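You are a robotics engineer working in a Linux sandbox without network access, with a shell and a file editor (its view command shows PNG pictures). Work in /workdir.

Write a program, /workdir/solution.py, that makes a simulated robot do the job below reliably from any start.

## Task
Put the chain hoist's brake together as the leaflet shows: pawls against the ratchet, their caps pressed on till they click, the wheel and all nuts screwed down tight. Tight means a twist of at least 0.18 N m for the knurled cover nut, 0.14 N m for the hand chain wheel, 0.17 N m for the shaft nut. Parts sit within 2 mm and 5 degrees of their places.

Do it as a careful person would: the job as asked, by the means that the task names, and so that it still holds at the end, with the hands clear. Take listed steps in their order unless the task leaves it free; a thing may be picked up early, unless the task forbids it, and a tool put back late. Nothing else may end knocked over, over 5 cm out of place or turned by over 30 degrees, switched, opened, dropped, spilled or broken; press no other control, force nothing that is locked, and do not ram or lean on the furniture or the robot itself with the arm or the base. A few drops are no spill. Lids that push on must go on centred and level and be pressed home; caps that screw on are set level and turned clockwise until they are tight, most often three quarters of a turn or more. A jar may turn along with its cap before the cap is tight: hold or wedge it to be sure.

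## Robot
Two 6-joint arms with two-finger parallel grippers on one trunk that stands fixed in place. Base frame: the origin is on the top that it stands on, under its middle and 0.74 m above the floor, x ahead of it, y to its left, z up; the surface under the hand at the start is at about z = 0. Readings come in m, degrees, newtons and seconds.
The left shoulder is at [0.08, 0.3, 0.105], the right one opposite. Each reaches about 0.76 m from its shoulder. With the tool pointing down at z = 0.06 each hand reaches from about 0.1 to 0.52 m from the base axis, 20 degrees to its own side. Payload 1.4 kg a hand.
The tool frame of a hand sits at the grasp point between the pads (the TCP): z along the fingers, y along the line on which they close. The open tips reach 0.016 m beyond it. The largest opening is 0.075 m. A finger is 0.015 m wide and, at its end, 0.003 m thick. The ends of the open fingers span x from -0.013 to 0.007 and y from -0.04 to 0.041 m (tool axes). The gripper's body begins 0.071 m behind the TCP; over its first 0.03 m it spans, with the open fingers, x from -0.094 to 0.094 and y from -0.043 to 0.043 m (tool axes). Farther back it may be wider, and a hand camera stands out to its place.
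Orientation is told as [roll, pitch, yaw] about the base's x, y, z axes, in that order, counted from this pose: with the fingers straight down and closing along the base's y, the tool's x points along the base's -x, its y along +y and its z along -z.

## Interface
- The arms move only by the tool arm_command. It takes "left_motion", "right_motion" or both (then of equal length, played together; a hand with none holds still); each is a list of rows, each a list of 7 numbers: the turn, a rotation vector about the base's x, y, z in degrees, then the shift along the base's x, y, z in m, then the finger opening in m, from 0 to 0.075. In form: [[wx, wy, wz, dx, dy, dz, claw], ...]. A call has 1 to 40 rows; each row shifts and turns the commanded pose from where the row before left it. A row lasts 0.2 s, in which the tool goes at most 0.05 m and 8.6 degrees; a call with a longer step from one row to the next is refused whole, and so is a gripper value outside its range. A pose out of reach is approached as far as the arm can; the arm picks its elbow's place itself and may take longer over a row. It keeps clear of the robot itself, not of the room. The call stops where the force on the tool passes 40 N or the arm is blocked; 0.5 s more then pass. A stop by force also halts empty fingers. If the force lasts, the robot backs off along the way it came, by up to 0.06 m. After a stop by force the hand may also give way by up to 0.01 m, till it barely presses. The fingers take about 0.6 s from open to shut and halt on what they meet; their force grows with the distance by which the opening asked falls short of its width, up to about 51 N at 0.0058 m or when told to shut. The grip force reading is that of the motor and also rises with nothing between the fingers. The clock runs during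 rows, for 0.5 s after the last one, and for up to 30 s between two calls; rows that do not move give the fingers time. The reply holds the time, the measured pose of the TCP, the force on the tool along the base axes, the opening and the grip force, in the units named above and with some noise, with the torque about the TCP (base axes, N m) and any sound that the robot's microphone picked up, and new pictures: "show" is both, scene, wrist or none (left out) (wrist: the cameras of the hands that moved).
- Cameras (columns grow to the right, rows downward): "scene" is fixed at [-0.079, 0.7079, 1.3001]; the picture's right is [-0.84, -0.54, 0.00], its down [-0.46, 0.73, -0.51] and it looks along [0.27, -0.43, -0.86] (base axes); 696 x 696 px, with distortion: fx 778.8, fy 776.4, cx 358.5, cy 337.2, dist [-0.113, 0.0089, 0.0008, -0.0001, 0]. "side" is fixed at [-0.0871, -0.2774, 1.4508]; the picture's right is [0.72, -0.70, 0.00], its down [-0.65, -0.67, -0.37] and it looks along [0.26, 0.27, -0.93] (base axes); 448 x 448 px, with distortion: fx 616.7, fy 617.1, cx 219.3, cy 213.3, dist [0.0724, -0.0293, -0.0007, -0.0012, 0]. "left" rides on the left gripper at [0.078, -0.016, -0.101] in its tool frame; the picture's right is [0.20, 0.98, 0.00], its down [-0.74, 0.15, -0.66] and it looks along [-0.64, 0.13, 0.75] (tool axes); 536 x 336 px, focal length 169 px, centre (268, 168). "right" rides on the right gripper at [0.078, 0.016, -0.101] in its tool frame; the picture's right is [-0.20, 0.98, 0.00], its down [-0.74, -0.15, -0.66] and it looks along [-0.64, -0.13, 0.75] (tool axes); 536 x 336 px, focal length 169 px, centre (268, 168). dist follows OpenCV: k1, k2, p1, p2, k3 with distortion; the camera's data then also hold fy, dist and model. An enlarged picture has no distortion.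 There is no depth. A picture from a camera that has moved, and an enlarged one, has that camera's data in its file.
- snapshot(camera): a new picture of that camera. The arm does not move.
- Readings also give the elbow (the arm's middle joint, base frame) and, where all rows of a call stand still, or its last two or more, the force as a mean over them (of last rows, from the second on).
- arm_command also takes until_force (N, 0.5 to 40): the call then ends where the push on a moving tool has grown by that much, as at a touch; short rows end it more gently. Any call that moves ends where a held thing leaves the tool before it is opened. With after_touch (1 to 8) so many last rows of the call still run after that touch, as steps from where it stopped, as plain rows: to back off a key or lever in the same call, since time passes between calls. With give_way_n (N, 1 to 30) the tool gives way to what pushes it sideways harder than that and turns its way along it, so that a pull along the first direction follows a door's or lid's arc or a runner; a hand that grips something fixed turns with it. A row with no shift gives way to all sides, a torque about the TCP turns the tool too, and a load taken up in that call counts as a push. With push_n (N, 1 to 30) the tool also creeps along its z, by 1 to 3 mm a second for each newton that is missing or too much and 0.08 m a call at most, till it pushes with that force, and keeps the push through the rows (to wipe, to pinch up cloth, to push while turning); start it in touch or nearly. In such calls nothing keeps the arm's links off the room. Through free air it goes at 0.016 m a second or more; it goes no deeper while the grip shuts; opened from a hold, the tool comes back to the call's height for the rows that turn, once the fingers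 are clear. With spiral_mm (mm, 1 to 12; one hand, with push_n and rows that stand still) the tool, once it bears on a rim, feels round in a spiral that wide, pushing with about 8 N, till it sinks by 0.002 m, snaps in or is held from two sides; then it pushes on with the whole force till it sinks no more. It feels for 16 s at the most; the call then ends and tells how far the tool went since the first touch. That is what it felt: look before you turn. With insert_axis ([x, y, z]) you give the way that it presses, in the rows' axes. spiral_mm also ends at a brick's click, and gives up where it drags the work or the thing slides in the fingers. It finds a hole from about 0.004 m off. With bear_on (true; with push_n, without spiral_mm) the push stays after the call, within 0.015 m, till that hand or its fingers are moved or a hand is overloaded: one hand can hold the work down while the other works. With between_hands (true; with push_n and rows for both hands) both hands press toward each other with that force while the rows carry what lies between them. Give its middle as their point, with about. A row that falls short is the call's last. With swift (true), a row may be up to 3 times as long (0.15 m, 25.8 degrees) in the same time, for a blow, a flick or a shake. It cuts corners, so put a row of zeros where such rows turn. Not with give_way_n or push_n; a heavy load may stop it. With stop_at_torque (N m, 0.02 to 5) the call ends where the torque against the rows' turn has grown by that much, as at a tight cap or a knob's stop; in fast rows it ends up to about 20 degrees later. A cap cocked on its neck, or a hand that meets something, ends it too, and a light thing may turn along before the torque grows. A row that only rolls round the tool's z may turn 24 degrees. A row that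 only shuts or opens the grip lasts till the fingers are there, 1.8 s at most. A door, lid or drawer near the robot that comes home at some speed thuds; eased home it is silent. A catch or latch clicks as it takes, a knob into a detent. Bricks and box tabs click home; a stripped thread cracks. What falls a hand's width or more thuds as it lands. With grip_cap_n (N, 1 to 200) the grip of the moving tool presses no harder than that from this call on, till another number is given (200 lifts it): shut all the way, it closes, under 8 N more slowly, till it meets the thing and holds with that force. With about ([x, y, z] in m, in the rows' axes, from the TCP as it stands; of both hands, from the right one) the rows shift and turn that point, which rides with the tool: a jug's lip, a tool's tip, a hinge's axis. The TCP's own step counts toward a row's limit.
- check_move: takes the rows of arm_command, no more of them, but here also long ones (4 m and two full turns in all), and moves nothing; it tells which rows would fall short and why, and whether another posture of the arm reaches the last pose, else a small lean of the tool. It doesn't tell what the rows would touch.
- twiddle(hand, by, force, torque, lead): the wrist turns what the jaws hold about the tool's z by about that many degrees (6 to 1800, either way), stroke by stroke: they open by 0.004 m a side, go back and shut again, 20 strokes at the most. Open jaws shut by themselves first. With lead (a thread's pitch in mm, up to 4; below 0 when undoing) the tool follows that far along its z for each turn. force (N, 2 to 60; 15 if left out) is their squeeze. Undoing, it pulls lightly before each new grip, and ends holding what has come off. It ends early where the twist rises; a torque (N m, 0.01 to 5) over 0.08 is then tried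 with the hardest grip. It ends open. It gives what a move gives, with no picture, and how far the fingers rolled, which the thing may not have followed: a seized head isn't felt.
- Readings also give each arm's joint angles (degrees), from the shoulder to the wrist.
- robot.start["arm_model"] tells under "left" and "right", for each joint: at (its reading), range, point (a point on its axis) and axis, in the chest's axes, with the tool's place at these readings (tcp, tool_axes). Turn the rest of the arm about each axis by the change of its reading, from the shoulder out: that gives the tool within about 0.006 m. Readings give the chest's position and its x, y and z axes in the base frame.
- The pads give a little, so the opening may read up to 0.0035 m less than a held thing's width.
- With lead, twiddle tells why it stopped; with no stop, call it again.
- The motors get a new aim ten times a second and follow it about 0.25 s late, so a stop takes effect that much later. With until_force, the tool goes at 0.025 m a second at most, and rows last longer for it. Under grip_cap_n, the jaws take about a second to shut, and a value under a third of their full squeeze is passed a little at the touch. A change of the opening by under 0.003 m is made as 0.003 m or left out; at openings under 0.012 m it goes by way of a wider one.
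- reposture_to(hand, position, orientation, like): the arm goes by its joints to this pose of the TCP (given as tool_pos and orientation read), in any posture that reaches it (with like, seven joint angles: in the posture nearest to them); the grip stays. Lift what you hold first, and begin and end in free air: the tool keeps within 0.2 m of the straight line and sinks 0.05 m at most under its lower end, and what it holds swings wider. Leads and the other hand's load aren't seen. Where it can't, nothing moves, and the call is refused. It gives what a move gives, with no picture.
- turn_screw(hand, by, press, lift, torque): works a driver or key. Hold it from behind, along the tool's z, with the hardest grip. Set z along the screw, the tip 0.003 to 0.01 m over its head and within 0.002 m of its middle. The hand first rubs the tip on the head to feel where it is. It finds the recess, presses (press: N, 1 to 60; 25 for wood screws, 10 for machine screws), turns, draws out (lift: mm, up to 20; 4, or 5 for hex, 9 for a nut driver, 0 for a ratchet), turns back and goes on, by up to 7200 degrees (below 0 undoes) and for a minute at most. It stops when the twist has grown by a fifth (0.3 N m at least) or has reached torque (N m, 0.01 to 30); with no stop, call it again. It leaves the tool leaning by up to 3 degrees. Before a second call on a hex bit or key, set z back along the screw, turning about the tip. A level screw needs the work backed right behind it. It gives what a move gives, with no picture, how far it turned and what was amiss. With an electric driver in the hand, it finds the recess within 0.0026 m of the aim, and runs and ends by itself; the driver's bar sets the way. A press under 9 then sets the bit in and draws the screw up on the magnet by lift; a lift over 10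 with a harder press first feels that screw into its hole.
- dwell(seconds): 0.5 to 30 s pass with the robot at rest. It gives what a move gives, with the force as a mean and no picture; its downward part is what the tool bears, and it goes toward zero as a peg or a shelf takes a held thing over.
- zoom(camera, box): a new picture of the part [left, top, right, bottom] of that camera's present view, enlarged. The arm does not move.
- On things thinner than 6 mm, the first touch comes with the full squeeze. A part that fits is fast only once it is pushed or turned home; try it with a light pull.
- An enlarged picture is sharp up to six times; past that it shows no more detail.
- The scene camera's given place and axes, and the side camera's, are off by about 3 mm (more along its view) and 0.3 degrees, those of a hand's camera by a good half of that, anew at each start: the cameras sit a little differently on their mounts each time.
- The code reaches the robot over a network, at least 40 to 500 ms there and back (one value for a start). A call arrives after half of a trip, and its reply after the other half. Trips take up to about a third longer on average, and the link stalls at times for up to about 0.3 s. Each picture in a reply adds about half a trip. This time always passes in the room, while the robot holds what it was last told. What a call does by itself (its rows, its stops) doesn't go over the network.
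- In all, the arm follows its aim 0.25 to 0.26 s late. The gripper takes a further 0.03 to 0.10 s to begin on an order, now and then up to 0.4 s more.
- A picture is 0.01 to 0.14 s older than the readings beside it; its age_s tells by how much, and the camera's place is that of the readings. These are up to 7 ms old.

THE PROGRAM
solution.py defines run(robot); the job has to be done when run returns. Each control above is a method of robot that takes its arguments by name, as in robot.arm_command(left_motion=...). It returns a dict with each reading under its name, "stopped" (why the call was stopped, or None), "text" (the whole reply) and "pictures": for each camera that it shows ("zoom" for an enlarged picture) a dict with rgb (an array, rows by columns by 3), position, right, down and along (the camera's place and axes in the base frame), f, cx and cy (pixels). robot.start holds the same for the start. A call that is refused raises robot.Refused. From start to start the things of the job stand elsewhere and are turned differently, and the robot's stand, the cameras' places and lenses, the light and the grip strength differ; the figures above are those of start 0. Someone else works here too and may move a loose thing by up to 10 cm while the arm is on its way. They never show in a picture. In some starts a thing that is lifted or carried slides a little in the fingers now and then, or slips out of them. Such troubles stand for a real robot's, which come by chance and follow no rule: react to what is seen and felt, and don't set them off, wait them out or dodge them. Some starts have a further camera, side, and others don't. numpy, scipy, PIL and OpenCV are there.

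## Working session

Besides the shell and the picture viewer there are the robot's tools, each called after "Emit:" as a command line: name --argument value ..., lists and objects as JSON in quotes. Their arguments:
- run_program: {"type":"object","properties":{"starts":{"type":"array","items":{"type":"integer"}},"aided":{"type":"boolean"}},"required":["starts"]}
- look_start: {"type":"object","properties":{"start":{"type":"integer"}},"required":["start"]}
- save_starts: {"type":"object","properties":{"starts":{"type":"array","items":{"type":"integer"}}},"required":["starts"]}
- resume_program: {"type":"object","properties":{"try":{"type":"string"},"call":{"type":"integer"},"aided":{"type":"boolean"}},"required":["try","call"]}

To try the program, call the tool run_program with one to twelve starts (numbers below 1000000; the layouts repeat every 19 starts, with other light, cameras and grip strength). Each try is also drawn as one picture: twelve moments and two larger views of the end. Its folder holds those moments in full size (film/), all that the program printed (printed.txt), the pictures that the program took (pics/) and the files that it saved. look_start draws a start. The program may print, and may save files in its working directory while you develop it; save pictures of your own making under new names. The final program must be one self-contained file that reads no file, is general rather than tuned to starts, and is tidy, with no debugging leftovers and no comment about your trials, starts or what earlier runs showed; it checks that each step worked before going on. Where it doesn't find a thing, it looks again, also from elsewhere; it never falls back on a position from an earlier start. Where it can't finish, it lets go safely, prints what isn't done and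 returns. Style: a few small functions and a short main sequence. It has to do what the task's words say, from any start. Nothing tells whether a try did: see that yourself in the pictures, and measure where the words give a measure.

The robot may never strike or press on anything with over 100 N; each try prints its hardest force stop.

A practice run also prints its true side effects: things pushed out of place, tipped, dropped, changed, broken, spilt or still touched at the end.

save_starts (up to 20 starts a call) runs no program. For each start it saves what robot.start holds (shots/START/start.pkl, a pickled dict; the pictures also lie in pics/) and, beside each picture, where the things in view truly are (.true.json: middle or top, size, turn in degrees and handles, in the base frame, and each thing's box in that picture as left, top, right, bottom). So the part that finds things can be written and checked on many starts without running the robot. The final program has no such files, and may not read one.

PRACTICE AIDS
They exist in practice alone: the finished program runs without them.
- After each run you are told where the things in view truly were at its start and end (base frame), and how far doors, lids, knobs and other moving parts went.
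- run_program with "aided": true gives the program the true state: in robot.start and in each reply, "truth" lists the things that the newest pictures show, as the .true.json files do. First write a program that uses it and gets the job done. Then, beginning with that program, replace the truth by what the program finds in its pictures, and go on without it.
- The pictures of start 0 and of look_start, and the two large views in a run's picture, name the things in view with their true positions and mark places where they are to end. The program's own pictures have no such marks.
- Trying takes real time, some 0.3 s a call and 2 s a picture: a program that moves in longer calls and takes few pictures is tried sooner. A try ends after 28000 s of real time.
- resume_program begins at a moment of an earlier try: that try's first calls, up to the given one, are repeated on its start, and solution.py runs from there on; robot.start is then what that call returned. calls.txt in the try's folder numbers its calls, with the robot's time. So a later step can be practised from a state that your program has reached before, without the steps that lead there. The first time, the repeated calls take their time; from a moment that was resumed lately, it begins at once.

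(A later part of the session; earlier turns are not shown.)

Emit:
run_program --starts '[2,7,16,18]' --aided true

```text
start 2: the program ran to its end; ended at 2661 s after 1368 calls; force stops 0; side effects: none; picture: runs/073_start2/film.png
truly, at the start (base frame, m): brake hub middle [0.204, 0.489, 0.03], turned -83.0 degrees; friction disc middle [0.293, 0.503, 0.023], turned -83.0 degrees; friction disc middle [0.304, 0.418, 0.023], turned -83.0 degrees; bronze bush middle [0.215, 0.41, 0.024], turned -83.0 degrees; ratchet ring middle [0.316, 0.33, 0.024], turned -83.0 degrees; check washer middle [0.224, 0.335, 0.023], turned -83.0 degrees; pawl middle [0.204, 0.047, 0.004], turned -124.0 degrees; pawl middle [0.23, -0.057, 0.004], turned -60.0 degrees; wheel guard middle [0.582, -0.061, 0.009], turned 106.0 degrees; pawl cap middle [0.21, -0.185, 0.006], turned -3.0 degrees; knurled cover nut middle [0.303, -0.204, 0.007], turned -97.0 degrees; pawl cap middle [0.196, -0.123, 0.006], turned 153.0 degrees; knurled cover nut middle [0.459, -0.119, 0.007], turned 0.0 degrees; hand chain wheel middle [0.356, -0.064, 0.02], turned -5.0 degrees; shaft nut middle [0.168, -0.015, 0.006], turned -19.0 degrees; brake parts rest middle [0.26, 0.41, 0.011], turned -83.0 degrees
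truly, at the end (base frame, m): brake hub middle [0.36, 0.15, 0.094], turned -157.0 degrees; friction disc middle [0.361, 0.15, 0.093], turned -157.0 degrees; friction disc middle [0.361, 0.151, 0.102], turned -156.0 degrees; ratchet ring middle [0.361, 0.151, 0.097], turned -140.0 degrees; check washer middle [0.36, 0.15, 0.146], turned 175.0 degrees; pawl middle [0.398, 0.157, 0.097], turned 92.0 degrees; pawl middle [0.322, 0.143, 0.097], turned -89.0 degrees; wheel guard middle [0.36, 0.15, 0.156], turned 90.0 degrees; pawl cap middle [0.313, 0.15, 0.107], turned 74.0 degrees; knurled cover nut middle [0.36, 0.08, 0.171], turned -6.0 degrees; pawl cap middle [0.407, 0.15, 0.107], turned -175.0 degrees; knurled cover nut middle [0.36, 0.22, 0.171], turned 77.0 degrees; hand chain wheel middle [0.36, 0.15, 0.123], turned 60.0 degrees; shaft nut middle [0.36, 0.15, 0.153], turned 82.0 degrees; chalk flask middle [0.1, -0.88, 0.051], turned -90.0 degrees; brake parts rest middle [0.26, 0.41, 0.011], turned -83.0 degrees
Mishap: the left arm was stopped on its way: the held thing left the tool (injected).
Mishap: the pawl cap is not well in the hand.
Mishap: the left arm was stopped on its way: the held thing left the tool (injected).
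Mishap: the left arm was stopped on its way: the held thing left the tool (injected).
Mishap: the left arm was stopped on its way: the held thing left the tool (injected).
Mishap: the left arm was stopped on its way: the held thing left the tool (injected).

start 7: the program ran to its end; ended at 3632 s after 1591 calls; force stops 0; side effects: none; picture: runs/073_start7/film.png
truly, at the start (base frame, m): brake hub middle [0.174, 0.207, 0.03], turned -94.0 degrees; friction disc middle [0.264, 0.204, 0.023], turned -94.0 degrees; friction disc middle [0.258, 0.118, 0.023], turned -94.0 degrees; bronze bush middle [0.169, 0.127, 0.024], turned -94.0 degrees; ratchet ring middle [0.252, 0.029, 0.024], turned -94.0 degrees; check washer middle [0.164, 0.052, 0.023], turned -94.0 degrees; pawl middle [0.266, -0.306, 0.004], turned -73.0 degrees; pawl middle [0.356, -0.318, 0.004], turned -59.0 degrees; wheel guard middle [0.518, -0.543, 0.009], turned -135.0 degrees; pawl cap middle [0.235, -0.369, 0.006], turned -98.0 degrees; knurled cover nut middle [0.347, -0.536, 0.007], turned 175.0 degrees; pawl cap middle [0.288, -0.584, 0.006], turned -31.0 degrees; knurled cover nut middle [0.373, -0.427, 0.007], turned 75.0 degrees; hand chain wheel middle [0.515, -0.339, 0.02], turned 79.0 degrees; shaft nut middle [0.154, -0.302, 0.006], turned 66.0 degrees; brake parts rest middle [0.213, 0.119, 0.011], turned -94.0 degrees
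truly, at the end (base frame, m): check washer middle [0.36, -0.149, 0.146], turned -127.0 degrees; pawl middle [0.322, -0.157, 0.097], turned -89.0 degrees; wheel guard middle [0.36, -0.149, 0.156], turned -90.0 degrees; pawl cap middle [0.313, -0.15, 0.107], turned 153.0 degrees; knurled cover nut middle [0.36, -0.08, 0.171], turned -53.0 degrees; knurled cover nut middle [0.36, -0.22, 0.171], turned 166.0 degrees; hand chain wheel middle [0.36, -0.15, 0.123], turned 170.0 degrees; shaft nut middle [0.36, -0.15, 0.153], turned 82.0 degrees; packing block middle [0.24, 0.915, 0.018], turned -90.0 degrees
Mishap: the right arm was stopped on its way: the held thing left the tool (injected).
Mishap: the right arm was stopped on its way: the held thing left the tool (injected).
Mishap: the right arm was stopped on its way: stopped in row 18 (right hand): the arm was blocked (arm near the robot's body); the commanded pose is now the measured one.
Mishap: the shaft nut is nowhere to be seen.
Mishap: the right arm was stopped on its way: the held thing left the tool (injected).
Mishap: the right arm was stopped on its way: the held thing left the tool (injected).
Mishap: the right arm was stopped on its way: the held thing left the tool (injected).

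start 16: the program ran to its end; ended at 2864 s after 1293 calls; force stops 9, the hardest at 59 N; side effects: none; picture: runs/073_start16/film.png
truly, at the start (base frame, m): brake hub middle [0.257, 0.378, 0.03], turned -75.0 degrees; friction disc middle [0.343, 0.405, 0.023], turned -75.0 degrees; friction disc middle [0.365, 0.322, 0.023], turned -75.0 degrees; bronze bush middle [0.278, 0.301, 0.024], turned -75.0 degrees; ratchet ring middle [0.389, 0.236, 0.024], turned -75.0 degrees; check washer middle [0.297, 0.229, 0.023], turned -75.0 degrees; pawl middle [0.307, -0.156, 0.004], turned -63.0 degrees; pawl middle [0.357, -0.092, 0.004], turned -88.0 degrees; wheel guard middle [0.276, -0.428, 0.009], turned -164.0 degrees; pawl cap middle [0.261, -0.28, 0.006], turned 32.0 degrees; knurled cover nut middle [0.472, -0.24, 0.007], turned -142.0 degrees; pawl cap middle [0.252, -0.197, 0.006], turned -116.0 degrees; knurled cover nut middle [0.307, -0.256, 0.007], turned 152.0 degrees; hand chain wheel middle [0.449, -0.111, 0.02], turned -6.0 degrees; shaft nut middle [0.175, -0.009, 0.006], turned -78.0 degrees; brake parts rest middle [0.322, 0.308, 0.011], turned -75.0 degrees
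truly, at the end (base frame, m): brake hub middle [0.36, 0.05, 0.094], turned -133.0 degrees; friction disc middle [0.36, 0.05, 0.102], turned -175.0 degrees; ratchet ring middle [0.361, 0.05, 0.097], turned -18.0 degrees; check washer middle [0.306, 0.162, 0.007], turned -160.0 degrees; pawl middle [0.399, 0.057, 0.097], turned 89.0 degrees; pawl middle [0.322, 0.043, 0.097], turned -89.0 degrees; wheel guard middle [0.276, -0.428, 0.009], turned -164.0 degrees; pawl cap middle [0.313, 0.05, 0.107], turned -142.0 degrees; knurled cover nut middle [0.472, -0.24, 0.007], turned -142.0 degrees; knurled cover nut middle [0.307, -0.256, 0.007], turned 152.0 degrees; hand chain wheel middle [0.36, 0.05, 0.123], turned 50.0 degrees; shaft nut middle [0.177, -0.012, 0.006], turned -78.0 degrees; chalk flask middle [0.1, -0.98, 0.051], turned -90.0 degrees; brake parts rest middle [0.322, 0.308, 0.011], turned -75.0 degrees; pocket tape middle [0.1, -1.055, 0.015], turned -90.0 degrees; chalk reel middle [0.01, -1.05, 0.016], turned -90.0 degrees
Mishap: the left arm was stopped on its way: stopped in row 4 (left hand): the held thing left the tool; the commanded pose is now the measured one.
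Mishap: the left arm was stopped on its way: the held thing left the tool (injected).
Mishap: the left arm was stopped on its way: the held thing left the tool (injected).
Mishap: the left arm is kept from its way.
Mishap: the left arm is kept from its way.
Mishap: the left arm does not get to where it is sent.
Mishap: the left arm was stopped on its way: the held thing left the tool (injected).
Mishap: the right arm was stopped on its way: the held thing left the tool (injected).
Mishap: the right arm was stopped on its way: stopped in row 5 (right hand): the held thing left the tool; the commanded pose is now the measured one.
Mishap: the left arm was stopped on its way: the held thing left the tool (injected).
Mishap: there is no way to grip the check washer.
Mishap: there is no way to grip the check washer.
Mishap: there is no way to grip the check washer.
Mishap: there is no way to grip the check washer.
Mishap: there is no way to grip the check washer.
Mishap: there is no way to grip the check washer.
Mishap: there is no way to grip the check washer.
Mishap: there is no way to grip the check washer.
Mishap: there is no way to grip the check washer.
Mishap: there is no way to grip the check washer.
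Stopped: there is no way to grip the check washer. Not done: check washer, shaft nut, wheel guard, knurled cover nut, knurled cover nut.

start 18: the program ran to its end; ended at 2486 s after 1322 calls; force stops 0; side effects: none; picture: runs/073_start18/film.png
truly, at the start (base frame, m): brake hub middle [0.522, 0.569, 0.03], turned -162.0 degrees; friction disc middle [0.553, 0.485, 0.023], turned -162.0 degrees; friction disc middle [0.471, 0.458, 0.023], turned -162.0 degrees; bronze bush middle [0.446, 0.544, 0.024], turned -162.0 degrees; ratchet ring middle [0.387, 0.43, 0.024], turned -162.0 degrees; check washer middle [0.375, 0.521, 0.023], turned -162.0 degrees; pawl middle [0.2, 0.244, 0.004], turned -126.0 degrees; pawl middle [0.114, 0.187, 0.004], turned -113.0 degrees; wheel guard middle [0.18, -0.148, 0.009], turned -132.0 degrees; pawl cap middle [0.07, 0.074, 0.006], turned 98.0 degrees; knurled cover nut middle [0.207, -0.008, 0.007], turned 129.0 degrees; pawl cap middle [0.002, -0.08, 0.006], turned -55.0 degrees; knurled cover nut middle [0.116, -0.017, 0.007], turned -155.0 degrees; hand chain wheel middle [0.384, 0.008, 0.02], turned -65.0 degrees; shaft nut middle [0.277, 0.368, 0.006], turned -90.0 degrees; brake parts rest middle [0.455, 0.5, 0.011], turned -162.0 degrees
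truly, at the end (base frame, m): brake hub middle [0.361, 0.205, 0.094], turned 151.0 degrees; friction disc middle [0.361, 0.205, 0.102], turned 153.0 degrees; friction disc middle [0.361, 0.205, 0.093], turned 144.0 degrees; bronze bush middle [0.361, 0.205, 0.097], turned -170.0 degrees; ratchet ring middle [0.361, 0.205, 0.097], turned 172.0 degrees; check washer middle [0.361, 0.205, 0.146], turned 143.0 degrees; pawl middle [0.393, 0.183, 0.097], turned 47.0 degrees; pawl middle [0.329, 0.227, 0.097], turned -132.0 degrees; wheel guard middle [0.36, 0.205, 0.156], turned 45.0 degrees; pawl cap middle [0.327, 0.238, 0.107], turned 89.0 degrees; knurled cover nut middle [0.41, 0.255, 0.171], turned -117.0 degrees; pawl cap middle [0.394, 0.172, 0.107], turned -76.0 degrees; knurled cover nut middle [0.311, 0.156, 0.171], turned -30.0 degrees; hand chain wheel middle [0.361, 0.205, 0.123], turned 5.0 degrees; shaft nut middle [0.361, 0.205, 0.153], turned -82.0 degrees; tool holder leaflet middle [-0.255, -0.579, 0.133], turned -135.0 degrees
Mishap: the left arm was stopped on its way: the held thing left the tool (injected).
Mishap: the left arm was stopped on its way: the held thing left the tool (injected).
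Mishap: the left arm is kept from its way.
Mishap: the left arm is kept from its way.
Mishap: the left arm was stopped on its way: the held thing left the tool (injected).
Mishap: the left arm was stopped on its way: the held thing left the tool (injected).
Mishap: the right arm was stopped on its way: the held thing left the tool (injected).
Mishap: the left arm cannot reach there.
Mishap: the knurled cover nut is not well in the hand.
```

```bash
cd /workdir/runs/073_start16; grep -n "force" moves.txt | grep -v "^[0-9]*:#" | cut -c1-260 | head -12; grep "TROUBLE\|TURNOVER\|PULL\|RELAY\|INJECTED\|FETCH\|REGRIP" dev.txt | cut -c1-210
```

```text
392:347 512.3 l 6 [0.0, 0.0, 0.0, 0.0, 0.0, 6.0] 0.0 {'until_force': 0.5} -> [362.3, 55.0, 109.9] F [-0.9, 1.0, 2.0] M [0.01, -0.06, 0.01] w 29.2 57.3 stopped in row 3 (left hand): the force on the tool changed by as much as was asked; the commanded pose now l
445:398 606.8 l 1 [3.2, -2.2, 0.2, 12.5, 1.1, -30.8] 70.5 {} -> [397.4, 180.9, 97.7] F [-0.2, 6.0, 9.9] M [-1.09, 0.63, 0.03] w 70.5 0.0 stops so far: 1, the hardest at 59 N stopped in row 1 (left hand): the force on the tool passed its limit at 59 N (the read
446:399 608.4 l 4 [4.9, -3.8, 0.0, 18.9, 7.1, -31.5] 70.5 {} -> [390.7, 177.7, 96.1] F [-1.1, 4.9, 10.4] M [-1.1, 0.48, -0.01] w 70.5 0.0 stops so far: 2, the hardest at 59 N stopped in row 4 (left hand): the force on the tool passed its limit at 58 N (the rea
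447:400 610.5 l 12 [6.5, -4.5, -0.5, 23.1, 5.3, -41.0] 70.5 {} -> [384.3, 175.7, 95.5] F [0.4, 5.0, 9.5] M [-0.86, 0.43, 0.03] w 70.5 0.1 stops so far: 3, the hardest at 59 N stopped in row 7 (left hand): the force on the tool passed its limit at 44 N (the rea
448:401 612.3 l 4 [8.4, -7.5, -1.2, 33.3, 15.9, -27.2] 70.5 {} -> [378.0, 174.0, 91.9] F [-1.8, 0.5, 3.0] M [-0.08, -0.07, -0.05] w 70.7 0.6 stops so far: 4, the hardest at 59 N stopped in row 4 (left hand): the force on the tool passed its limit at 50 N (the 
458:414 635.1 l 1 [-1.5, 1.8, -0.0, -6.2, -10.6, -15.4] 70.5 {} -> [419.3, 192.6, 82.6] F [9.3, 5.0, 9.4] M [-0.95, 0.96, 0.09] w 69.9 0.1 stops so far: 5, the hardest at 59 N stopped in row 1 (left hand): the force on the tool passed its limit at 50 N (the re
460:416 637.7 l 4 [-0.3, 0.8, 0.3, -2.5, -4.9, -11.0] 70.5 {} -> [418.4, 189.5, 79.2] F [5.1, 3.4, 7.6] M [-0.73, 0.8, 0.11] w 69.9 0.0 stops so far: 6, the hardest at 59 N stopped in row 3 (left hand): the force on the tool passed its limit at 44 N (the readi
462:418 640.3 l 4 [-0.6, 1.3, 0.4, -4.0, -7.9, -12.8] 70.5 {} -> [417.7, 188.3, 78.3] F [2.2, 4.9, 6.4] M [-0.73, 0.74, 0.05] w 69.9 0.0 stops so far: 7, the hardest at 59 N stopped in row 4 (left hand): the force on the tool passed its limit at 46 N (the read
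464:420 643.2 l 5 [-0.8, 1.8, 0.6, -5.4, -10.8, -14.7] 70.5 {} -> [416.8, 189.2, 78.6] F [1.2, 4.7, 6.4] M [-0.69, 0.7, 0.05] w 69.9 0.0 stops so far: 8, the hardest at 59 N stopped in row 5 (left hand): the force on the tool passed its limit at 46 N (the read
466:422 646.4 l 6 [-1.0, 2.3, 0.8, -6.8, -13.8, -16.5] 70.5 {} -> [415.7, 189.3, 78.2] F [3.2, 4.2, 7.8] M [-0.78, 0.79, 0.09] w 69.9 0.0 stops so far: 9, the hardest at 59 N stopped in row 6 (left hand): the force on the tool passed its limit at 46 N (the rea
556:502 801.5 l 6 [0.0, 0.0, 0.0, 0.0, 0.0, 6.0] 0.0 {'until_force': 0.5} -> [362.8, 58.4, 115.3] F [-0.3, 1.0, 0.6] M [-0.09, -0.04, -0.01] w 55.9 57.1 stops so far: 9, the hardest at 59 N stopped in row 2 (left hand): the force on the tool changed by as much
981:853 1818.3 l 6 [0.0, 0.0, 0.0, 0.0, 0.0, 6.0] 0.0 {'until_force': 0.5} -> [407.2, 54.0, 119.1] F [-3.5, 3.8, 0.6] M [-0.01, 0.04, -0.02] w 14.0 56.7 stops so far: 9, the hardest at 59 N stopped in row 2 (left hand): the force on the tool changed by as much
147 206.6 FETCH brake hub left 1.9 tilt 25 sweep 0
161 228.2 TROUBLE the left arm was stopped on its way: stopped in row 4 (left hand): the held thing left the tool; the commanded pose is now the measured one brake hub [([0.304, 0.334, 0.021], -84.0, 0, [0.012,
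194 282.1 FETCH brake hub left 1.7 tilt 25 sweep 0
232 334.0 FETCH friction disc left 2.0 tilt 25 sweep 0
281 395.8 FETCH bronze bush left 2.6 tilt 25 sweep 0
297 421.6 INJECTED [0.3069, 0.2017, 0.1339]
298 421.6 TROUBLE the left arm was stopped on its way: the held thing left the tool (injected) bronze bush [([0.307, 0.259, 0.02], -89.0, 21, [0.01, 0.029])]
319 457.1 FETCH bronze bush left 2.6 tilt 25 sweep 0
354 516.8 FETCH ratchet ring left 1.6 tilt 25 sweep 0
370 543.9 INJECTED [0.4024, 0.1688, 0.1733]
371 543.9 TROUBLE the left arm was stopped on its way: the held thing left the tool (injected) ratchet ring [([0.413, 0.182, 0.013], -88.0, 22, [-0.002, 0.029])]
395 596.5 FETCH ratchet ring left 3.5 tilt 35 sweep 0
403 615.9 TROUBLE the left arm is kept from its way ratchet ring [([0.413, 0.182, 0.013], -88.0, 22, [-0.002, 0.029])]
409 625.2 TROUBLE the left arm is kept from its way ratchet ring [([0.413, 0.182, 0.013], -88.0, 22, [-0.002, 0.029])]
411 625.2 FETCH ratchet ring left 4.7 tilt 35 sweep 0
423 646.4 TROUBLE the left arm does not get to where it is sent ratchet ring [([0.413, 0.182, 0.013], -88.0, 22, [-0.002, 0.029])]
452 713.1 FETCH ratchet ring left 5.6 tilt 45 sweep 0
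536 851.9 FETCH friction disc left 2.5 tilt 25 sweep 0
580 916.9 FETCH pawl right 5.8 tilt 40 sweep 0
630 990.0 FETCH pawl left 4.0 tilt 15 sweep 0
648 1023.3 INJECTED [0.3142, 0.0564, 0.1346]
649 1023.3 TROUBLE the left arm was stopped on its way: the held thing left the tool (injected) pawl [([0.399, 0.057, 0.097], 89.0, 7, [0.09, 0.103]), ([0.255, 0.043, 0.004], 179.0, 180, [0.0, 0.008])]
702 1406.5 TURNOVER pawl left 50.4 180 to 95 [257.95 -26.81  10.43]
738 1514.2 PULL pawl left 1.4 [230.89  45.  ]
761 1631.0 PULL pawl right 1.4 [225.75  38.  ]
783 1717.7 FETCH pawl left 2.4 tilt 20 sweep 0
819 1770.5 FETCH pawl cap left 2.5 tilt 30 sweep 0
861 1829.8 FETCH pawl cap right 2.2 tilt 25 sweep 0
875 1851.4 INJECTED [0.3072, -0.0868, 0.1005]
876 1851.4 TROUBLE the right arm was stopped on its way: the held thing left the tool (injected) pawl cap [([0.227, -0.14, 0.007], 27.0, 86, [-0.003, 0.018]), ([0.407, 0.05, 0.107], -63.0, 0, [0.102, 0.113])]
892 1907.0 TURNOVER pawl cap right 7.6 86 to 11 [ 441.63 -302.85   11.37]
924 1986.0 TURNOVER pawl cap right 5.4 89 to 9 [ 272.86 -285.76    2.12]
961 2079.9 FETCH pawl cap right 2.4 tilt 25 sweep 0
1017 2190.3 FETCH hand chain wheel right 6.5 tilt 40 sweep 90
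1035 2219.8 TROUBLE the right arm was stopped on its way: stopped in row 5 (right hand): the held thing left the tool; the commanded pose is now the measured one hand chain wheel [([0.436, -0.079, 0.025], 14.0,
1048 2255.6 FETCH hand chain wheel left 5.9 tilt 40 sweep 120
1149 2448.4 FETCH check washer left 2.2 tilt 25 sweep 0
1165 2473.9 INJECTED [0.3274, 0.1038, 0.2009]
1166 2473.9 TROUBLE the left arm was stopped on its way: the held thing left the tool (injected) check washer [([0.306, 0.162, 0.007], -160.0, 152, [-0.002, 0.017])]
1200 2571.4 TROUBLE there is no way to grip the check washer check washer [([0.306, 0.162, 0.007], -160.0, 152, [-0.002, 0.017])]
1209 2597.5 TROUBLE there is no way to grip the check washer check washer [([0.306, 0.162, 0.007], -160.0, 152, [-0.002, 0.017])]
1218 2625.1 TROUBLE there is no way to grip the check washer check washer [([0.306, 0.162, 0.007], -160.0, 152, [-0.002, 0.017])]
1227 2652.6 TROUBLE there is no way to grip the check washer check washer [([0.306, 0.162, 0.007], -160.0, 152, [-0.002, 0.017])]
1236 2678.8 TROUBLE there is no way to grip the check washer check washer [([0.306, 0.162, 0.007], -160.0, 152, [-0.002, 0.017])]
1245 2704.6 TROUBLE there is no way to grip the check washer check washer [([0.306, 0.162, 0.007], -160.0, 152, [-0.002, 0.017])]
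1255 2746.1 TROUBLE there is no way to grip the check washer check washer [([0.306, 0.162, 0.007], -160.0, 152, [-0.002, 0.017])]
1264 2774.5 TROUBLE there is no way to grip the check washer check washer [([0.306, 0.162, 0.007], -160.0, 152, [-0.002, 0.017])]
1273 2800.4 TROUBLE there is no way to grip the check washer check washer [([0.306, 0.162, 0.007], -160.0, 152, [-0.002, 0.017])]
1282 2829.6 TROUBLE there is no way to grip the check washer check washer [([0.306, 0.162, 0.007], -160.0, 152, [-0.002, 0.017])]
1291 2857.1 TROUBLE there is no way to grip the check washer check washer [([0.306, 0.162, 0.007], -160.0, 152, [-0.002, 0.017])]
```

```bash
cd /workdir; sed -n 95,290p src/e_plan.py
```

```text
        strain = 8 / room[reached] + np.abs(motors[reached, 4:]).sum(1) / 200 + (35 - body).clip(0) / 10
        strain += (90 - motors[reached, 2]).clip(0) / 50
        cost[reached] = np.where(np.minimum(gap, body) > 0, 4 / (gap.clip(0) + 1) + strain, np.inf)
    return cost


def picking(arm, kind, pose, solids):
    """The cost of each grasp of a lying part. The fingertips may touch what it lies on."""
    tools = shift(z=max(0, 2.5 - kind.tips)) @ pose @ grasp_poses(kind)
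    costs = awkwardness(arm, tools, 30, min(OPEN, kind.width + 2 * MARGIN), solids)
    return costs + np.square((TILTS[:, None] - 22) / 15) + (TILTS[:, None] > 40) + np.abs(kind.offsets) / 5


@dataclass
class Carry:
    """An arm with a part, the tool's pose in the part's frame, the pose in which the part is let go, how far the
    hand can turn it there, and how far the fingers are apart if they only pull it."""
    cost: float
    arm: Arm
    part: Part
    grasp: np.ndarray
    goal: np.ndarray
    sweep: int = 0
    opening: float = 0

    @property
    def pose(self):
        return self.arm.tool @ inv(self.grasp)

    @property
    def height(self):
        return self.pose[2, 3] - self.goal[2, 3]

    @property
    def off_centre(self):
        return norm(self.pose[:2, 3] - self.goal[:2, 3])

    @property
    def centred(self):
        return self.off_centre < 8

    @property
    def yaw(self):
        return yaw_of(inv(self.goal) @ self.pose)

    @property
    def held(self):
        return -4 < self.arm.width - self.part.kind.width < 3.5 and self.arm.opening == 0 and self.arm.squeeze > 10

    def tool(self, height, yaw=0):
        """The tool's pose with the part above its goal and turned."""
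        return shift(z=height) @ self.goal @ turn("z", yaw) @ self.grasp


def best_first(ways):
    return sorted((way for way in ways if np.isfinite(way.cost)), key=lambda way: way.cost)


def carries(arms, part, solids, goal, rise=30, sweeps=(0,)):
    """The ways to take a part to a goal in one grip, best first.

    The part comes down on the goal from rise above it, and can there be turned clockwise by one of the sweeps.
    """
    kind = part.kind
    grasps = grasp_poses(kind)
    goals = goal @ turn("z", np.arange(0, 360, kind.period or 10))
    ends = shift(z=max(0, 0.5 - kind.tips)) @ goals[:, None, None] @ (grasps if kind.period else grasps[:, :1])
    opening, found = kind.width + (3 if any(sweeps) else 1) * MARGIN, []
    for arm in arms:
        taking, landing = picking(arm, kind, part.pose, solids), awkwardness(arm, ends, rise, opening, solids)
        turning = awkwardness(arm, ends, 20, opening, solids) if any(sweeps) else landing
        for sweep in sweeps:
            placing = np.max([landing, *(np.roll(turning, k, 0) for k in range(sweep // 10 + 1))], 0)
            costs = taking + placing.min(0) + (sweeps[0] - sweep) / 10
            for tilt, yaw in np.argwhere(np.isfinite(costs)):
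                like = yaw if kind.period else 0
                end = goals[placing[:, tilt, like].argmin()] @ turn("z", kind.yaws[like] - kind.yaws[yaw])
                found.append(Carry(costs[tilt, yaw], arm, part, grasps[tilt, yaw], end, sweep))
    return best_first(found)


def free_spots(kind, solids, near, count):
    """Poses on the table with room round a part, most of them near a given pose."""
    spots = shift(*random.uniform((200, -420), (480, 420), (600, 2)).T) @ turn("z", random.uniform(0, 360, 600))
    spots = spots[clearance(apply(spots, kind.footprint), 0, solids, 40) > 35]
    return spots[np.argsort(norm(spots[:, :2, 3] - near[:2, 3], axis=1) * random.random(len(spots)))[:count]]


def relays(arms, part, solids, goal, rise, sweeps):
    """Carries to free places on the table from which the goal is easy to reach, best first."""
    found = []
    for spot in free_spots(part.kind, solids, goal, 80):
        for onward in carries(arms, Part(part.kind, spot), solids, goal, rise, sweeps)[:1]:
            for carry in carries(arms, part, solids, spot):
                carry.cost += onward.cost + norm(spot[:3, 3] - part.pose[:3, 3]) / 300
                found.append(carry)
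    return best_first(found)


def landing(arm, kind, grasp, spots, solids):
    """The cost and the pose for letting a part go over one of the spots, as low and as upright as may be."""
    drops, ends = np.array([[1], [10], [20]]), turn("y", np.arange(-70, 56, 5)) @ DOWN @ inv(grasp)
    ends = ends[lean_of(ends).argsort()[:8]]
    goals = spots[:, None, None] @ shift(z=drops - kind.lowest(ends)) @ ends
    falls_back = lean_of(ends) > (105 if kind.height > 10 else 82)
    costs = awkwardness(arm, goals @ grasp, 25, kind.width + MARGIN, solids)
    costs += lean_of(ends) / 3 + 15 * falls_back + drops / 5
    return costs.min(), goals.reshape(-1, 4, 4)[costs.argmin()]


def turnovers(arms, part, solids):
    """Ways to grip a part that leans or lies on its side or back and to let it go more upright, best first."""
    kind, place, found = part.kind, part.kind.place(part.pose), []
    x, y, z = (part.pose @ turn("z", kind.yaws if kind.period else np.arange(0, 360, 10)))[:, :3, 1].T
    if lean_of(part.pose) < 10 or np.abs(z).min() > 0.45:
        return found
    middle = (inv(place) @ part.pose @ shift(z=kind.height / 2))[2, 3]
    yaws = np.unique(np.degrees(np.arctan2(-x, y))[np.abs(z) < np.abs(z).min() + 0.15].round(-1))
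    tools = place @ grasp_poses(replace(kind, yaws=yaws, level=middle + 2, tips=max(1, middle - 5), offsets=0))
    spots = free_spots(kind, solids, place, 30)
    for arm in arms:
        taking = awkwardness(arm, tools, 30, min(OPEN, kind.width + 2 * MARGIN), solids)
        for tilt, yaw in [(t, k) for t, row in enumerate(taking) for k in row.argsort()[:2] if np.isfinite(row[k])]:
            grasp = inv(part.pose) @ tools[tilt, yaw]
            cost, goal = landing(arm, kind, grasp, spots, solids)
            found.append(Carry(taking[tilt, yaw] + cost, arm, part, grasp, goal))
    return best_first(found)


def viewpoints(arms, middle, radius, solids):
    """Arms and tool poses for a close look from a new side at what lies round a point, clearest first."""
    tools = shift(*middle) @ turn("z", np.arange(0, 360, 20)[:, None, None]) @ turn("y", [[-5], [-20], [-35]]) @ DOWN
    tools, found = (shift(z=np.array([55, 90, 140])) @ tools).reshape(-1, 4, 4), []
    ring = np.insert(circle(radius, *middle[:2], corners=12), 2, middle[2], 1)
    screens = [solid.planes for solid in solids if solid.top > middle[2]]
    for arm in arms:
        former = arm.camera()[:3, 3]
        for cost, tool in zip(awkwardness(arm, shift(z=-15) @ tools, 15, OPEN, solids), tools):
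            if np.isfinite(cost):
                eye = (tool @ arm.mount)[:3, 3]
                covered = np.any([hidden(ring, eye, planes) for planes in screens], 0).mean()
                cost += 10 * covered + norm(eye - middle) / 40 + max(0, 110 - norm(eye - former)) / 15
                found.append((cost + 1.5 * random.random(), arm, tool))
    return [view[1:] for view in sorted(found, key=lambda view: view[0])]


def poking(arm, part, tools, way, opening, solids):
    """The best of these tool poses for moving a part along a way with the fingertips."""
    tools = tools.reshape(-1, 4, 4)
    near = solids + part.solids() if part.kind.hole < 10 or opening else solids
    costs = awkwardness(arm, tools, 30, opening, near) + awkwardness(arm, way @ tools, 30, opening, solids)
    return Carry(costs.min(), arm, part, inv(part.pose) @ tools[costs.argmin()], way @ part.pose, opening=opening)


def topples(arms, part, solids):
    """Ways to tip a flat part that stands on its edge onto its underside with a rising push, best first."""
    if abs(lean_of(part.pose) - 90) > 30 or part.kind.height > 10:
        return []
    behind = shift(*(part.pose @ shift(3, 3, 22))[:2, 3], part.kind.bounds(part.pose)[:, 2].max() - 13)
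    tools = behind @ turn("z", np.arange(0, 360, 20)[:, None]) @ FINGERTIPS
    return best_first(poking(arm, part, tools, shift(*-27 * part.pose[:2, 2], 14), 0, solids) for arm in arms)


def pulls(arms, part, solids):
    """Ways to pull a part to where it can be gripped, with the fingertips behind it or in its hole, best first."""
    kind, place, found = part.kind, part.kind.place(part.pose), []
    points = kind.bounds(part.pose)
    points[:, 2] = points[:, 2].clip(place[2, 3] + 3)
    room = min(8, clearance(points[None], 0, solids)[0] - 1)
    hands = shift(z=min(7, kind.height / 2)) @ FINGERTIPS
    for yaw, length in itertools.product(range(0, 360, 15), (60, 100)):
        ways = turn("z", yaw) @ shift(-np.linspace(length / 4, length, 4)) @ turn("z", -yaw)
        if clearance(apply(ways, points), 0, solids).min() < room:
            continue
        ahead, aside, _ = apply(inv(place @ turn("z", yaw)), points).T
        behind = ahead[np.abs(aside) < kind.width / 4 + 5].max() + np.array([[8], [16], [24]])
        hooks = [(place @ turn("z", yaw) @ shift(behind) @ hands, kind.width / 2)]
        if kind.hole > 10:
            inside = shift(*(part.pose - place)[:3, 3]) @ place @ turn("z", np.arange(0, 360, 30)[:, None])
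            hooks.append((inside @ shift(-3) @ hands, 0))
        onward = min(picking(arm, kind, ways[-2] @ levelled(part.pose), solids).min() for arm in arms)
        for arm, (tools, opening) in itertools.product(arms, hooks):
            found.append(poking(arm, part, tools, ways[-1], opening, solids))
            found[-1].cost += onward
    return best_first(found)


def path_gaps(arm, path, balls, solids):
    frames = arm.frames(path)
    centres = apply(frames[-1], balls[:, :3])
    return np.min([clearance(centres, balls[:, 3], solids), clearance(link_balls(frames), 52, solids),
                   (centres[..., 2] - balls[:, 3]).min(1) - 20, self_clearance(arm, path, balls) + 5 - arm.caution], 0)


def plan_path(arm, goal, balls, solids, laden):
    """Joint readings that lead to the goal by a short way with room to spare. A load is kept low, and the elbow
```

```bash
cd /workdir; sed -n 1,96p src/e_plan.py; sed -n 128,260p src/d_arm.py
```

```text
# ---------------------------------------------------------------- planning

TILTS = np.r_[-40:1:10, 5:46:5]
MARGIN = 6
FINGERTIPS = (turn("x", [[0], [-25], [25]]) @ turn("y", np.arange(-40, 1, 10)) @ DOWN @ shift(*-TIP)).reshape(-1, 4, 4)
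FEET = (300, -300)
ROBOT = [rod(50, 0, 60, -5), rod(22, 0, 900, -55), *(rod(40, 0, 160, 60, y) for y in FEET)]
KEEP_OUT = [rod(48, 0, 93, -8), rod(42, 0, 900, -62), *(rod(52, 0, 160, 60, y) for y in FEET),
            *(Prism(hull(rectangle(33, 117, 60, y), rectangle(44, 90, 60, y)), 0, 62) for y in FEET)]


def finger_balls():
    """Balls (x, y, z, radius) that fill one finger whose pad lies at y = 0."""
    balls = []
    for z in (13.5, 10, 6, 2, -3, -8, -14, -21, -28, -36, -45, -55, -66, -77):
        front = np.interp(-z, [-15, 62, 63], [-6, -72, -72])
        radius = np.interp(-z, [-15, 12, 62], [1.5, 3.8, 13])
        count = int((6 - front - 2 * radius) / (1.5 * radius + 1.5)) + 2
        balls += [(x, radius, z, radius) for x in np.linspace(front + radius, 6.5 - radius, count)]
    return np.array(balls)


def body_balls():
    rail = [(x, y, -86, 14) for x in np.linspace(-82, -2, 5) for y in np.linspace(-33, 33, 4)]
    guides = [(x, y, -70, 9) for x in (-88, -76) for y in (-36, -18, 0, 18, 36)]
    motor = [(-44, 0, z, 36) for z in (-125, -150, -175)]
    bracket = [(x, 0, -128 + (x + 12) * 0.15, 16) for x in np.linspace(-12, 70, 6)]
    return np.array(rail + guides + motor + bracket + [(88, y, -111, 20) for y in (-14, 14)], float)


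FINGER_BALLS, BODY_BALLS = finger_balls(), body_balls()
FOREARM_BALLS = np.linspace([0, 0, 30], [FOREARM[0], 0, FOREARM[1]], 6)
WRIST_BALLS = np.array([(0, 0, -WRIST / 2), (0, 0, -WRIST), (35, 0, -WRIST)])


def hand_balls(opening):
    finger = FINGER_BALLS + [0, opening / 2, 0, 0]
    return np.vstack([finger, finger * [1, -1, 1, 1], BODY_BALLS])


def load_balls(kind, grasp):
    """Balls along the lower edges of a held part, in the tool's frame."""
    points = np.vstack([np.insert(s.rim[::3], 2, s.bottom + 2, 1) for s in kind.room])
    return np.insert(apply(inv(grasp), np.vstack([points, [0, 0, 2]])), 3, 2, 1)


def clearance(centres, radii, solids, enough=30):
    """The least gap between the solids and a set of balls, for each of many such sets."""
    points, radii = centres.reshape(-1, 3), np.broadcast_to(radii, centres.shape[:-1]).ravel()
    gaps = np.full(len(points), float(enough))
    low, (x, y) = points[:, 2] - radii - enough, points[:, :2].T.copy()
    for solid in solids:
        near = np.flatnonzero((low < solid.top) & (np.abs(x - solid.middle[0]) < solid.radius + enough + radii))
        near = near[np.abs(y[near] - solid.middle[1]) < solid.radius + enough + radii[near]]
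        gaps[near] = np.minimum(gaps[near], solid.distance(points[near]) - radii[near])
    return gaps.reshape(centres.shape[:-1]).min(-1)


def link_balls(frames):
    return np.concatenate([apply(frames[1], FOREARM_BALLS), apply(frames[2], WRIST_BALLS)], 1)


def self_clearance(arm, motors, balls):
    """By how much the arm stays out of the room that the robot keeps round itself, going by its readings."""
    frames = [arm.foot @ frame for frame in chain(motors)]
    centres = apply(frames[-1], balls[:, :3])
    off_upper_arm = apply(inv(frames[0]), centres)
    off_upper_arm[..., 2] -= off_upper_arm[..., 2].clip(-60, UPPER_ARM)
    return np.min([(norm(off_upper_arm, axis=-1) - balls[:, 3] - 36).min(-1),
                   clearance(centres, balls[:, 3], KEEP_OUT, 40),
                   clearance(link_balls(frames), 40, KEEP_OUT[:2], 40)], 0)


def grasp_poses(kind):
    """The tool's poses in the part's frame, by tilt and side, with the pads centred on the part at its grip level."""
    hands = turn("y", -TILTS) @ DOWN
    x, _, z = np.moveaxis(apply(hands, PAD), -1, 0)
    touching = np.where(z < z.min(1, keepdims=True) + kind.level - kind.tips, x, np.nan)
    hands = shift(-(np.nanmin(touching, 1) + np.nanmax(touching, 1)) / 2, 0, kind.tips - z.min(1)) @ hands
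    return turn("z", kind.yaws) @ shift(kind.offsets) @ hands[:, None]


def awkwardness(arm, tools, rise, opening, solids):
    """A cost for going straight down from rise above to each tool pose; infinite where that cannot be done."""
    motors = arm.motors_for(tools)
    room = np.minimum(leeway(motors), leeway(arm.motors_for(shift(z=rise) @ tools)))
    cost, reached = np.full(room.shape, np.inf), room > 2
    if reached.any():
        balls = hand_balls(opening)
        centres = apply(tools[reached], balls[:, :3])
        gap = clearance(centres, balls[:, 3] + (balls[:, 2] < -5) * 1.5, [*solids, arm.neighbour], 10)
        heights = centres[..., 2] - balls[:, 3]
        gap = np.minimum(gap, heights[:, balls[:, 2] < -50].min(1) - 4) * (heights.min(1) > -0.5)
        body = self_clearance(arm, motors[reached], balls) + 8
        strain = 8 / room[reached] + np.abs(motors[reached, 4:]).sum(1) / 200 + (35 - body).clip(0) / 10
        strain += (90 - motors[reached, 2]).clip(0) / 50

    def is_allowed(self, pose):
        step = difference(self.command, self.foot @ chain(self.motors_for(pose))[-1])
        return "no clear posture" not in self.objection(step, 30)

    def back_off(self):
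        """Rises from where the hand is about to meet the robot itself, by the steepest way that is free."""
        for slant, angle in itertools.product((0.5, 1.3), np.radians(np.arange(0, 360, 45))):
            step = 30 * np.array([0, 0, 0, slant * np.cos(angle), slant * np.sin(angle), 1])
            if "short" not in self.objection(step, self.opening):
                self.play([step / 4] * 4)
                self.command = self.reading
                return

    def run(self, path, pace=35, swing=7.5, opening=None, **options):
        """Moves along a path of joint readings, by at most pace mm and swing degrees a row."""
        path = np.vstack([solve(inv(self.foot) @ self.command), path])
        tools = chain(path)[-1]
        steps = difference(tools[:-1], tools[1:])
        time = np.cumsum([0, *np.maximum(norm(steps[:, :3], axis=1) / swing, norm(steps[:, 3:], axis=1) / pace)])
        ticks = np.linspace(0, time[-1], int(time[-1]) + 2)
        tools = self.foot @ chain(np.column_stack([np.interp(ticks, time, joint) for joint in path.T]))[-1]
        self.command = tools[-1]
        if np.ptp(path, axis=0).max() > 10:
            self.take_up(path[int(0.85 * (len(path) - 1))])
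        free = self.play(difference(tools[:-1], tools[1:]), opening, **options)
        if norm(difference(self.command, self.reading)[3:]) > 18 + 0.05 * norm(steps[:, 3:], axis=1).sum():
            self.command, self.caution = self.reading, min(12, self.caution + 6)
            if "would meet" in self.reply["text"]:
                self.back_off()
            raise Trouble(f"the {self.side} arm is kept from its way")
        return free

    def play(self, steps, opening=None, **options):
        """Sends rows of turns and shifts, and tells whether they ran to their end."""
        self.opening = self.opening if opening is None else float(np.clip(opening, 0, OPEN))
        rows = [[*step[:3], *step[3:] / 1000, self.opening / 1000] for step in steps]
        for first in range(0, len(rows), 40):
            self.note(self.robot.arm_command(**{self.side + "_motion": rows[first:first + 40]}, **options))
            if self.reply["stopped"]:
                self.command = self.reading
                return False
        return True

    def follow(self, poses, **options):
        motors = self.motors_for(poses)
        if leeway(motors).min() < -1.5:
            raise Trouble(f"the {self.side} arm cannot reach there")
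        return self.run(motors, **options)

    def move(self, pose, **options):
        """Moves the tool along a straight line."""
        start = self.aim()
        step = difference(start, pose)
        return self.follow(np.array([moved(start, step * t) for t in np.linspace(0, 1, 9)[1:]]), **options)

    def highest(self, pose, rise):
        """The pose raised by as much of the rise as the arm can manage."""
        poses = shift(z=np.linspace(0, rise, 21)) @ pose
        return poses[max(0, np.argmin([*self.can_reach(poses), False]) - 1)]

    def jaws(self, opening, **options):
        self.play(np.zeros((1, 6)), opening, **options)

    def bear_down(self, force, seconds=0.6, **options):
        return self.play(np.zeros((round(seconds / 0.2), 6)), push_n=force, insert_axis=[0, 0, -1], **options)

    def relax(self):
        """Ends a push, which has bent the wrist away from its command. A stop brings the two together again."""
        self.play(np.tile([0, 0, 0, 0, 0, 1.0], (6, 1)), until_force=0.5)
        self.command = self.reading

    def trim(self, gain):
        """Makes later moves take up the error that is left against the present aim."""
        self.command = moved(self.command, gain * difference(self.aim(), self.tool))

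    def settle(self, pose, within=0.8):
        """Comes down to a pose in free air, each time by the same way, so that friction and backlash repeat."""
        for run_up in (1, 1.6, 2.2, 2.8):
            motors, above = self.motors_for(np.array([pose, self.highest(pose, 8)]))
            self.run(above + run_up * np.sign(above - motors) * [.5, .5, 0, 0, .7, .7], pace=12)
            self.run(motors, pace=4)
            error = norm(difference(pose, self.tool)[3:])
            self.trim(0.7 if error > 1.5 else 0.5)
            if error < within:
                return
        if error > 6:
            raise Trouble(f"the {self.side} arm does not get to where it is sent")
```

```bash
cd /workdir/runs/073_start16; awk '$1>=388 && $1<=425' dev.txt | cut -c1-150; sed -n 441,466p moves.txt | grep -v "^#" | cut -c1-125; awk '$1>=1190 && $1<=1210' dev.txt | cut -c1-150; grep -n "^HOIST\b\|^HOIST =" -B12 -A6 /workdir/src/b_models.py
```

```text
388 564.4 found  0.35 [  -1.97 -171.17  -31.46   -5.53   -5.26   17.  ] [422.22 198.36  17.  ] ratchet ring side
389 564.4 found  0.23 [ -5.68 179.65   1.61  -1.29 -11.09   9.25] [400.74 218.26  30.25] ratchet ring side
390 564.4 found  0.44 [21.82 -0.78 33.23 -9.83  9.63  6.34] [428.95 194.88   6.34] ratchet ring side
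392 590.3 inspect left 0.62 [-0.08 -0.18 44.07  2.35  3.95  1.9 ] [428.97 198.49   9.76] 21.59
394 596.5 inspect left 0.64 [-0.25 -0.06  0.14 -0.41 -1.85  1.68] [430.83 197.17  11.49] 21.53
395 596.5 FETCH ratchet ring left 3.5 tilt 35 sweep 0
397 604.6 sight left 0.63 [ 0.82 -0.84 -0.55 -3.66  2.87 -7.59] [426.56 197.05   3.68]
403 615.9 TROUBLE the left arm is kept from its way ratchet ring [([0.413, 0.182, 0.013], -88.0, 22, [-0.002, 0.029])]
409 625.2 TROUBLE the left arm is kept from its way ratchet ring [([0.413, 0.182, 0.013], -88.0, 22, [-0.002, 0.029])]
411 625.2 FETCH ratchet ring left 4.7 tilt 35 sweep 0
413 632.8 sight left 0.66 [-0.27  0.81 -0.62  0.09  1.02  4.79] [426.05 195.53   8.31]
423 646.4 TROUBLE the left arm does not get to where it is sent ratchet ring [([0.413, 0.182, 0.013], -88.0, 22, [-0.002, 0.029])]
396 604.6 l 19 [34.5, 8.9, -84.5, 1.4, -0.6, 11.5] 75.0 {} -> [401.3, 181.9, 94.0] F [5.4, 13.4, 29.0] M [-2.89, 1.4, -0.3] w
398 606.8 l 1 [3.2, -2.2, 0.2, 12.5, 1.1, -30.8] 70.5 {} -> [397.4, 180.9, 97.7] F [-0.2, 6.0, 9.9] M [-1.09, 0.63, 0.03] w 7
399 608.4 l 4 [4.9, -3.8, 0.0, 18.9, 7.1, -31.5] 70.5 {} -> [390.7, 177.7, 96.1] F [-1.1, 4.9, 10.4] M [-1.1, 0.48, -0.01] w 
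400 610.5 l 12 [6.5, -4.5, -0.5, 23.1, 5.3, -41.0] 70.5 {} -> [384.3, 175.7, 95.5] F [0.4, 5.0, 9.5] M [-0.86, 0.43, 0.03] w 
401 612.3 l 4 [8.4, -7.5, -1.2, 33.3, 15.9, -27.2] 70.5 {} -> [378.0, 174.0, 91.9] F [-1.8, 0.5, 3.0] M [-0.08, -0.07, -0.05]
402 615.9 l 14 [7.7, -8.1, -1.3, 35.8, 9.0, -36.8] 70.5 {} -> [375.7, 177.6, 73.6] F [-3.7, 10.1, 34.6] M [-3.18, 0.05, -0.21
406 618.4 l 1 [0.0, 0.0, 0.0, 0.0, 0.0, 0.0] 71.8 {} -> [375.7, 177.6, 73.6] F [-3.3, 10.8, 33.6] M [-3.18, 0.14, -0.19] w 71
407 619.6 l 2 [-0.1, -0.0, 0.2, 0.4, 0.7, 24.8] 71.8 {} -> [381.9, 185.5, 85.5] F [-15.7, 3.3, 8.0] M [-0.97, -0.7, -0.55] w 
408 625.2 l 24 [28.1, -4.5, 174.2, -303.1, 431.8, 47.7] 75.0 {} -> [117.2, 618.7, 124.0] F [1.5, 5.5, 1.9] M [-0.03, 0.03, -0
412 632.8 l 25 [-34.5, -16.6, -181.1, 297.4, -435.8, -49.1] 75.0 {} -> [420.2, 192.2, 82.8] F [6.3, 15.3, 12.3] M [-2.18, 1.6
414 635.1 l 1 [-1.5, 1.8, -0.0, -6.2, -10.6, -15.4] 70.5 {} -> [419.3, 192.6, 82.6] F [9.3, 5.0, 9.4] M [-0.95, 0.96, 0.09] w
415 636.3 l 2 [-0.6, 1.0, -0.0, -2.8, -6.1, -12.2] 70.5 {} -> [417.1, 189.6, 77.9] F [10.7, 14.8, 22.9] M [-2.86, 2.16, -0.03
416 637.7 l 4 [-0.3, 0.8, 0.3, -2.5, -4.9, -11.0] 70.5 {} -> [418.4, 189.5, 79.2] F [5.1, 3.4, 7.6] M [-0.73, 0.8, 0.11] w 69
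417 638.7 l 1 [2.0, -0.1, -0.2, -0.2, 0.5, -6.9] 70.5 {} -> [418.2, 189.2, 77.9] F [13.4, 11.8, 20.6] M [-2.54, 2.09, 0.02] w
418 640.3 l 4 [-0.6, 1.3, 0.4, -4.0, -7.9, -12.8] 70.5 {} -> [417.7, 188.3, 78.3] F [2.2, 4.9, 6.4] M [-0.73, 0.74, 0.05] w 6
419 641.3 l 1 [3.3, -0.4, -0.4, 1.9, 4.7, -4.2] 70.5 {} -> [418.5, 190.0, 78.9] F [9.9, 8.5, 16.5] M [-2.0, 1.5, -0.11] w 69.
420 643.2 l 5 [-0.8, 1.8, 0.6, -5.4, -10.8, -14.7] 70.5 {} -> [416.8, 189.2, 78.6] F [1.2, 4.7, 6.4] M [-0.69, 0.7, 0.05] w 6
421 644.2 l 1 [3.1, -1.0, -0.4, 4.2, 6.7, -2.6] 70.5 {} -> [417.7, 190.8, 79.2] F [2.4, 8.4, 13.9] M [-1.64, 1.18, 0.02] w 69
422 646.4 l 6 [-1.0, 2.3, 0.8, -6.8, -13.8, -16.5] 70.5 {} -> [415.7, 189.3, 78.2] F [3.2, 4.2, 7.8] M [-0.78, 0.79, 0.09] w 
1190 2541.4 inspect left 0.75 [ 0.03 -0.24  0.37  1.17  3.78  6.56] [327.29 174.36   2.37] 27.83
1192 2545.3 inspect left 0.76 [ 0.17  1.03  0.45 -4.12 -0.34 -0.19] [323.17 173.98   5.6 ] 27.61
1195 2564.5 near left 0.62 [-26.9   -1.28  -2.26   0.85   2.65   3.44] [324.02 176.63   3.44]
1197 2568.1 inspect left 0.77 [-0.01  0.26  0.32 -0.46 -2.44 -0.37] [323.46 174.3    4.2 ] 26.92
1199 2571.4 inspect left 0.75 [-0.11  0.76  0.52 -0.51  1.06  0.41] [322.98 175.45   5.5 ] 27.01
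1200 2571.4 TROUBLE there is no way to grip the check washer check washer [([0.306, 0.162, 0.007], -160.0, 152, [-0.002, 0.017])]
1204 2590.3 near left 0.64 [-25.6   -0.04   2.43   1.72   0.58   3.64] [324.71 176.03   3.64]
1206 2594.0 inspect left 0.77 [ 0.03 -0.11  0.05 -1.3  -1.36  1.16] [323.46 175.24   5.29] 25.56
1208 2597.5 inspect left 0.69 [-0.15  0.82  0.75  0.29 -0.85 -0.08] [323.78 174.46   5.75] 25.74
1209 2597.5 TROUBLE there is no way to grip the check washer check washer [([0.306, 0.162, 0.007], -160.0, 152, [-0.002, 0.017])]
232-             54, 11, 4, np.tile([0, 180], 3), 180, np.repeat([0, -45, 45], 2))
233-COVER_NUT = Kind("knurled cover nut", [rod(13.5, 3, 13, tint=BRASS), rod(8.9, 0, 3, rims=["bottom"]),
234-                                       bore(4.25, 0, 13)], 27, 8.5, 3, falls=[SIDE, BACK])
235-ON_REST = [(HUB, shift(-85, -45, 21)), (BUSH, shift(-5, -45, 21)), (WASHER, shift(70, -45, 21)),
236-           (DISC, shift(-88, 45, 21)), (DISC, shift(-2, 45, 21)), (RATCHET, shift(87, 45, 21))]
237-ON_TABLE = [GUARD, WHEEL, PAWL, PAWL, CAP, CAP, COVER_NUT, COVER_NUT, SHAFT_NUT]
238-
239-STAND = [Prism(rectangle(75, 100), 0, 23), rod(64, 23, 80, rims=[]), rod(28, 59, 68, 119), bore(17, 59, 68, 119)]
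240-RAILS = [Prism(rectangle(125, 85), 0, 12), Prism(rectangle(115, 11, y=45), 12, 21),
241-         Prism(rectangle(115, 6, y=-45), 12, 21)]
242-HOOK, WALL = Prism(rectangle(45, 10, 60), 0, 70), Prism(rectangle(10, 1000, 530), 0, 900)
243-NEXT_BENCH_THINGS = Prism(rectangle(105, 250, 135, -1020), 0, 260)
244:HOIST = Fixture("hoist", MECHANISM + STAND, [*MECHANISM, *STAND[:3], HOOK, WALL, NEXT_BENCH_THINGS], 130,
245-                np.arange(-80, 81, 10))
246-REST = Fixture("parts rest", RAILS + [solid.placed(pose) for kind, pose in ON_REST for solid in kind.model], RAILS, 150,
247-               np.arange(0, 360, 8))
248-LEAFLET = Fixture("leaflet", [Wire([(0, -210, 3), (0, 210, 3), (150, 210, 260), (150, -210, 260), (0, -210, 3)],
249-                                   [30, 22, 30, 22], PAPER)],
250-                  [Prism(rectangle(100 - 12.5 * k, 210, 100 + 12.5 * k), 43 * k, 43 * k + 43) for k in range(6)], 260,
```

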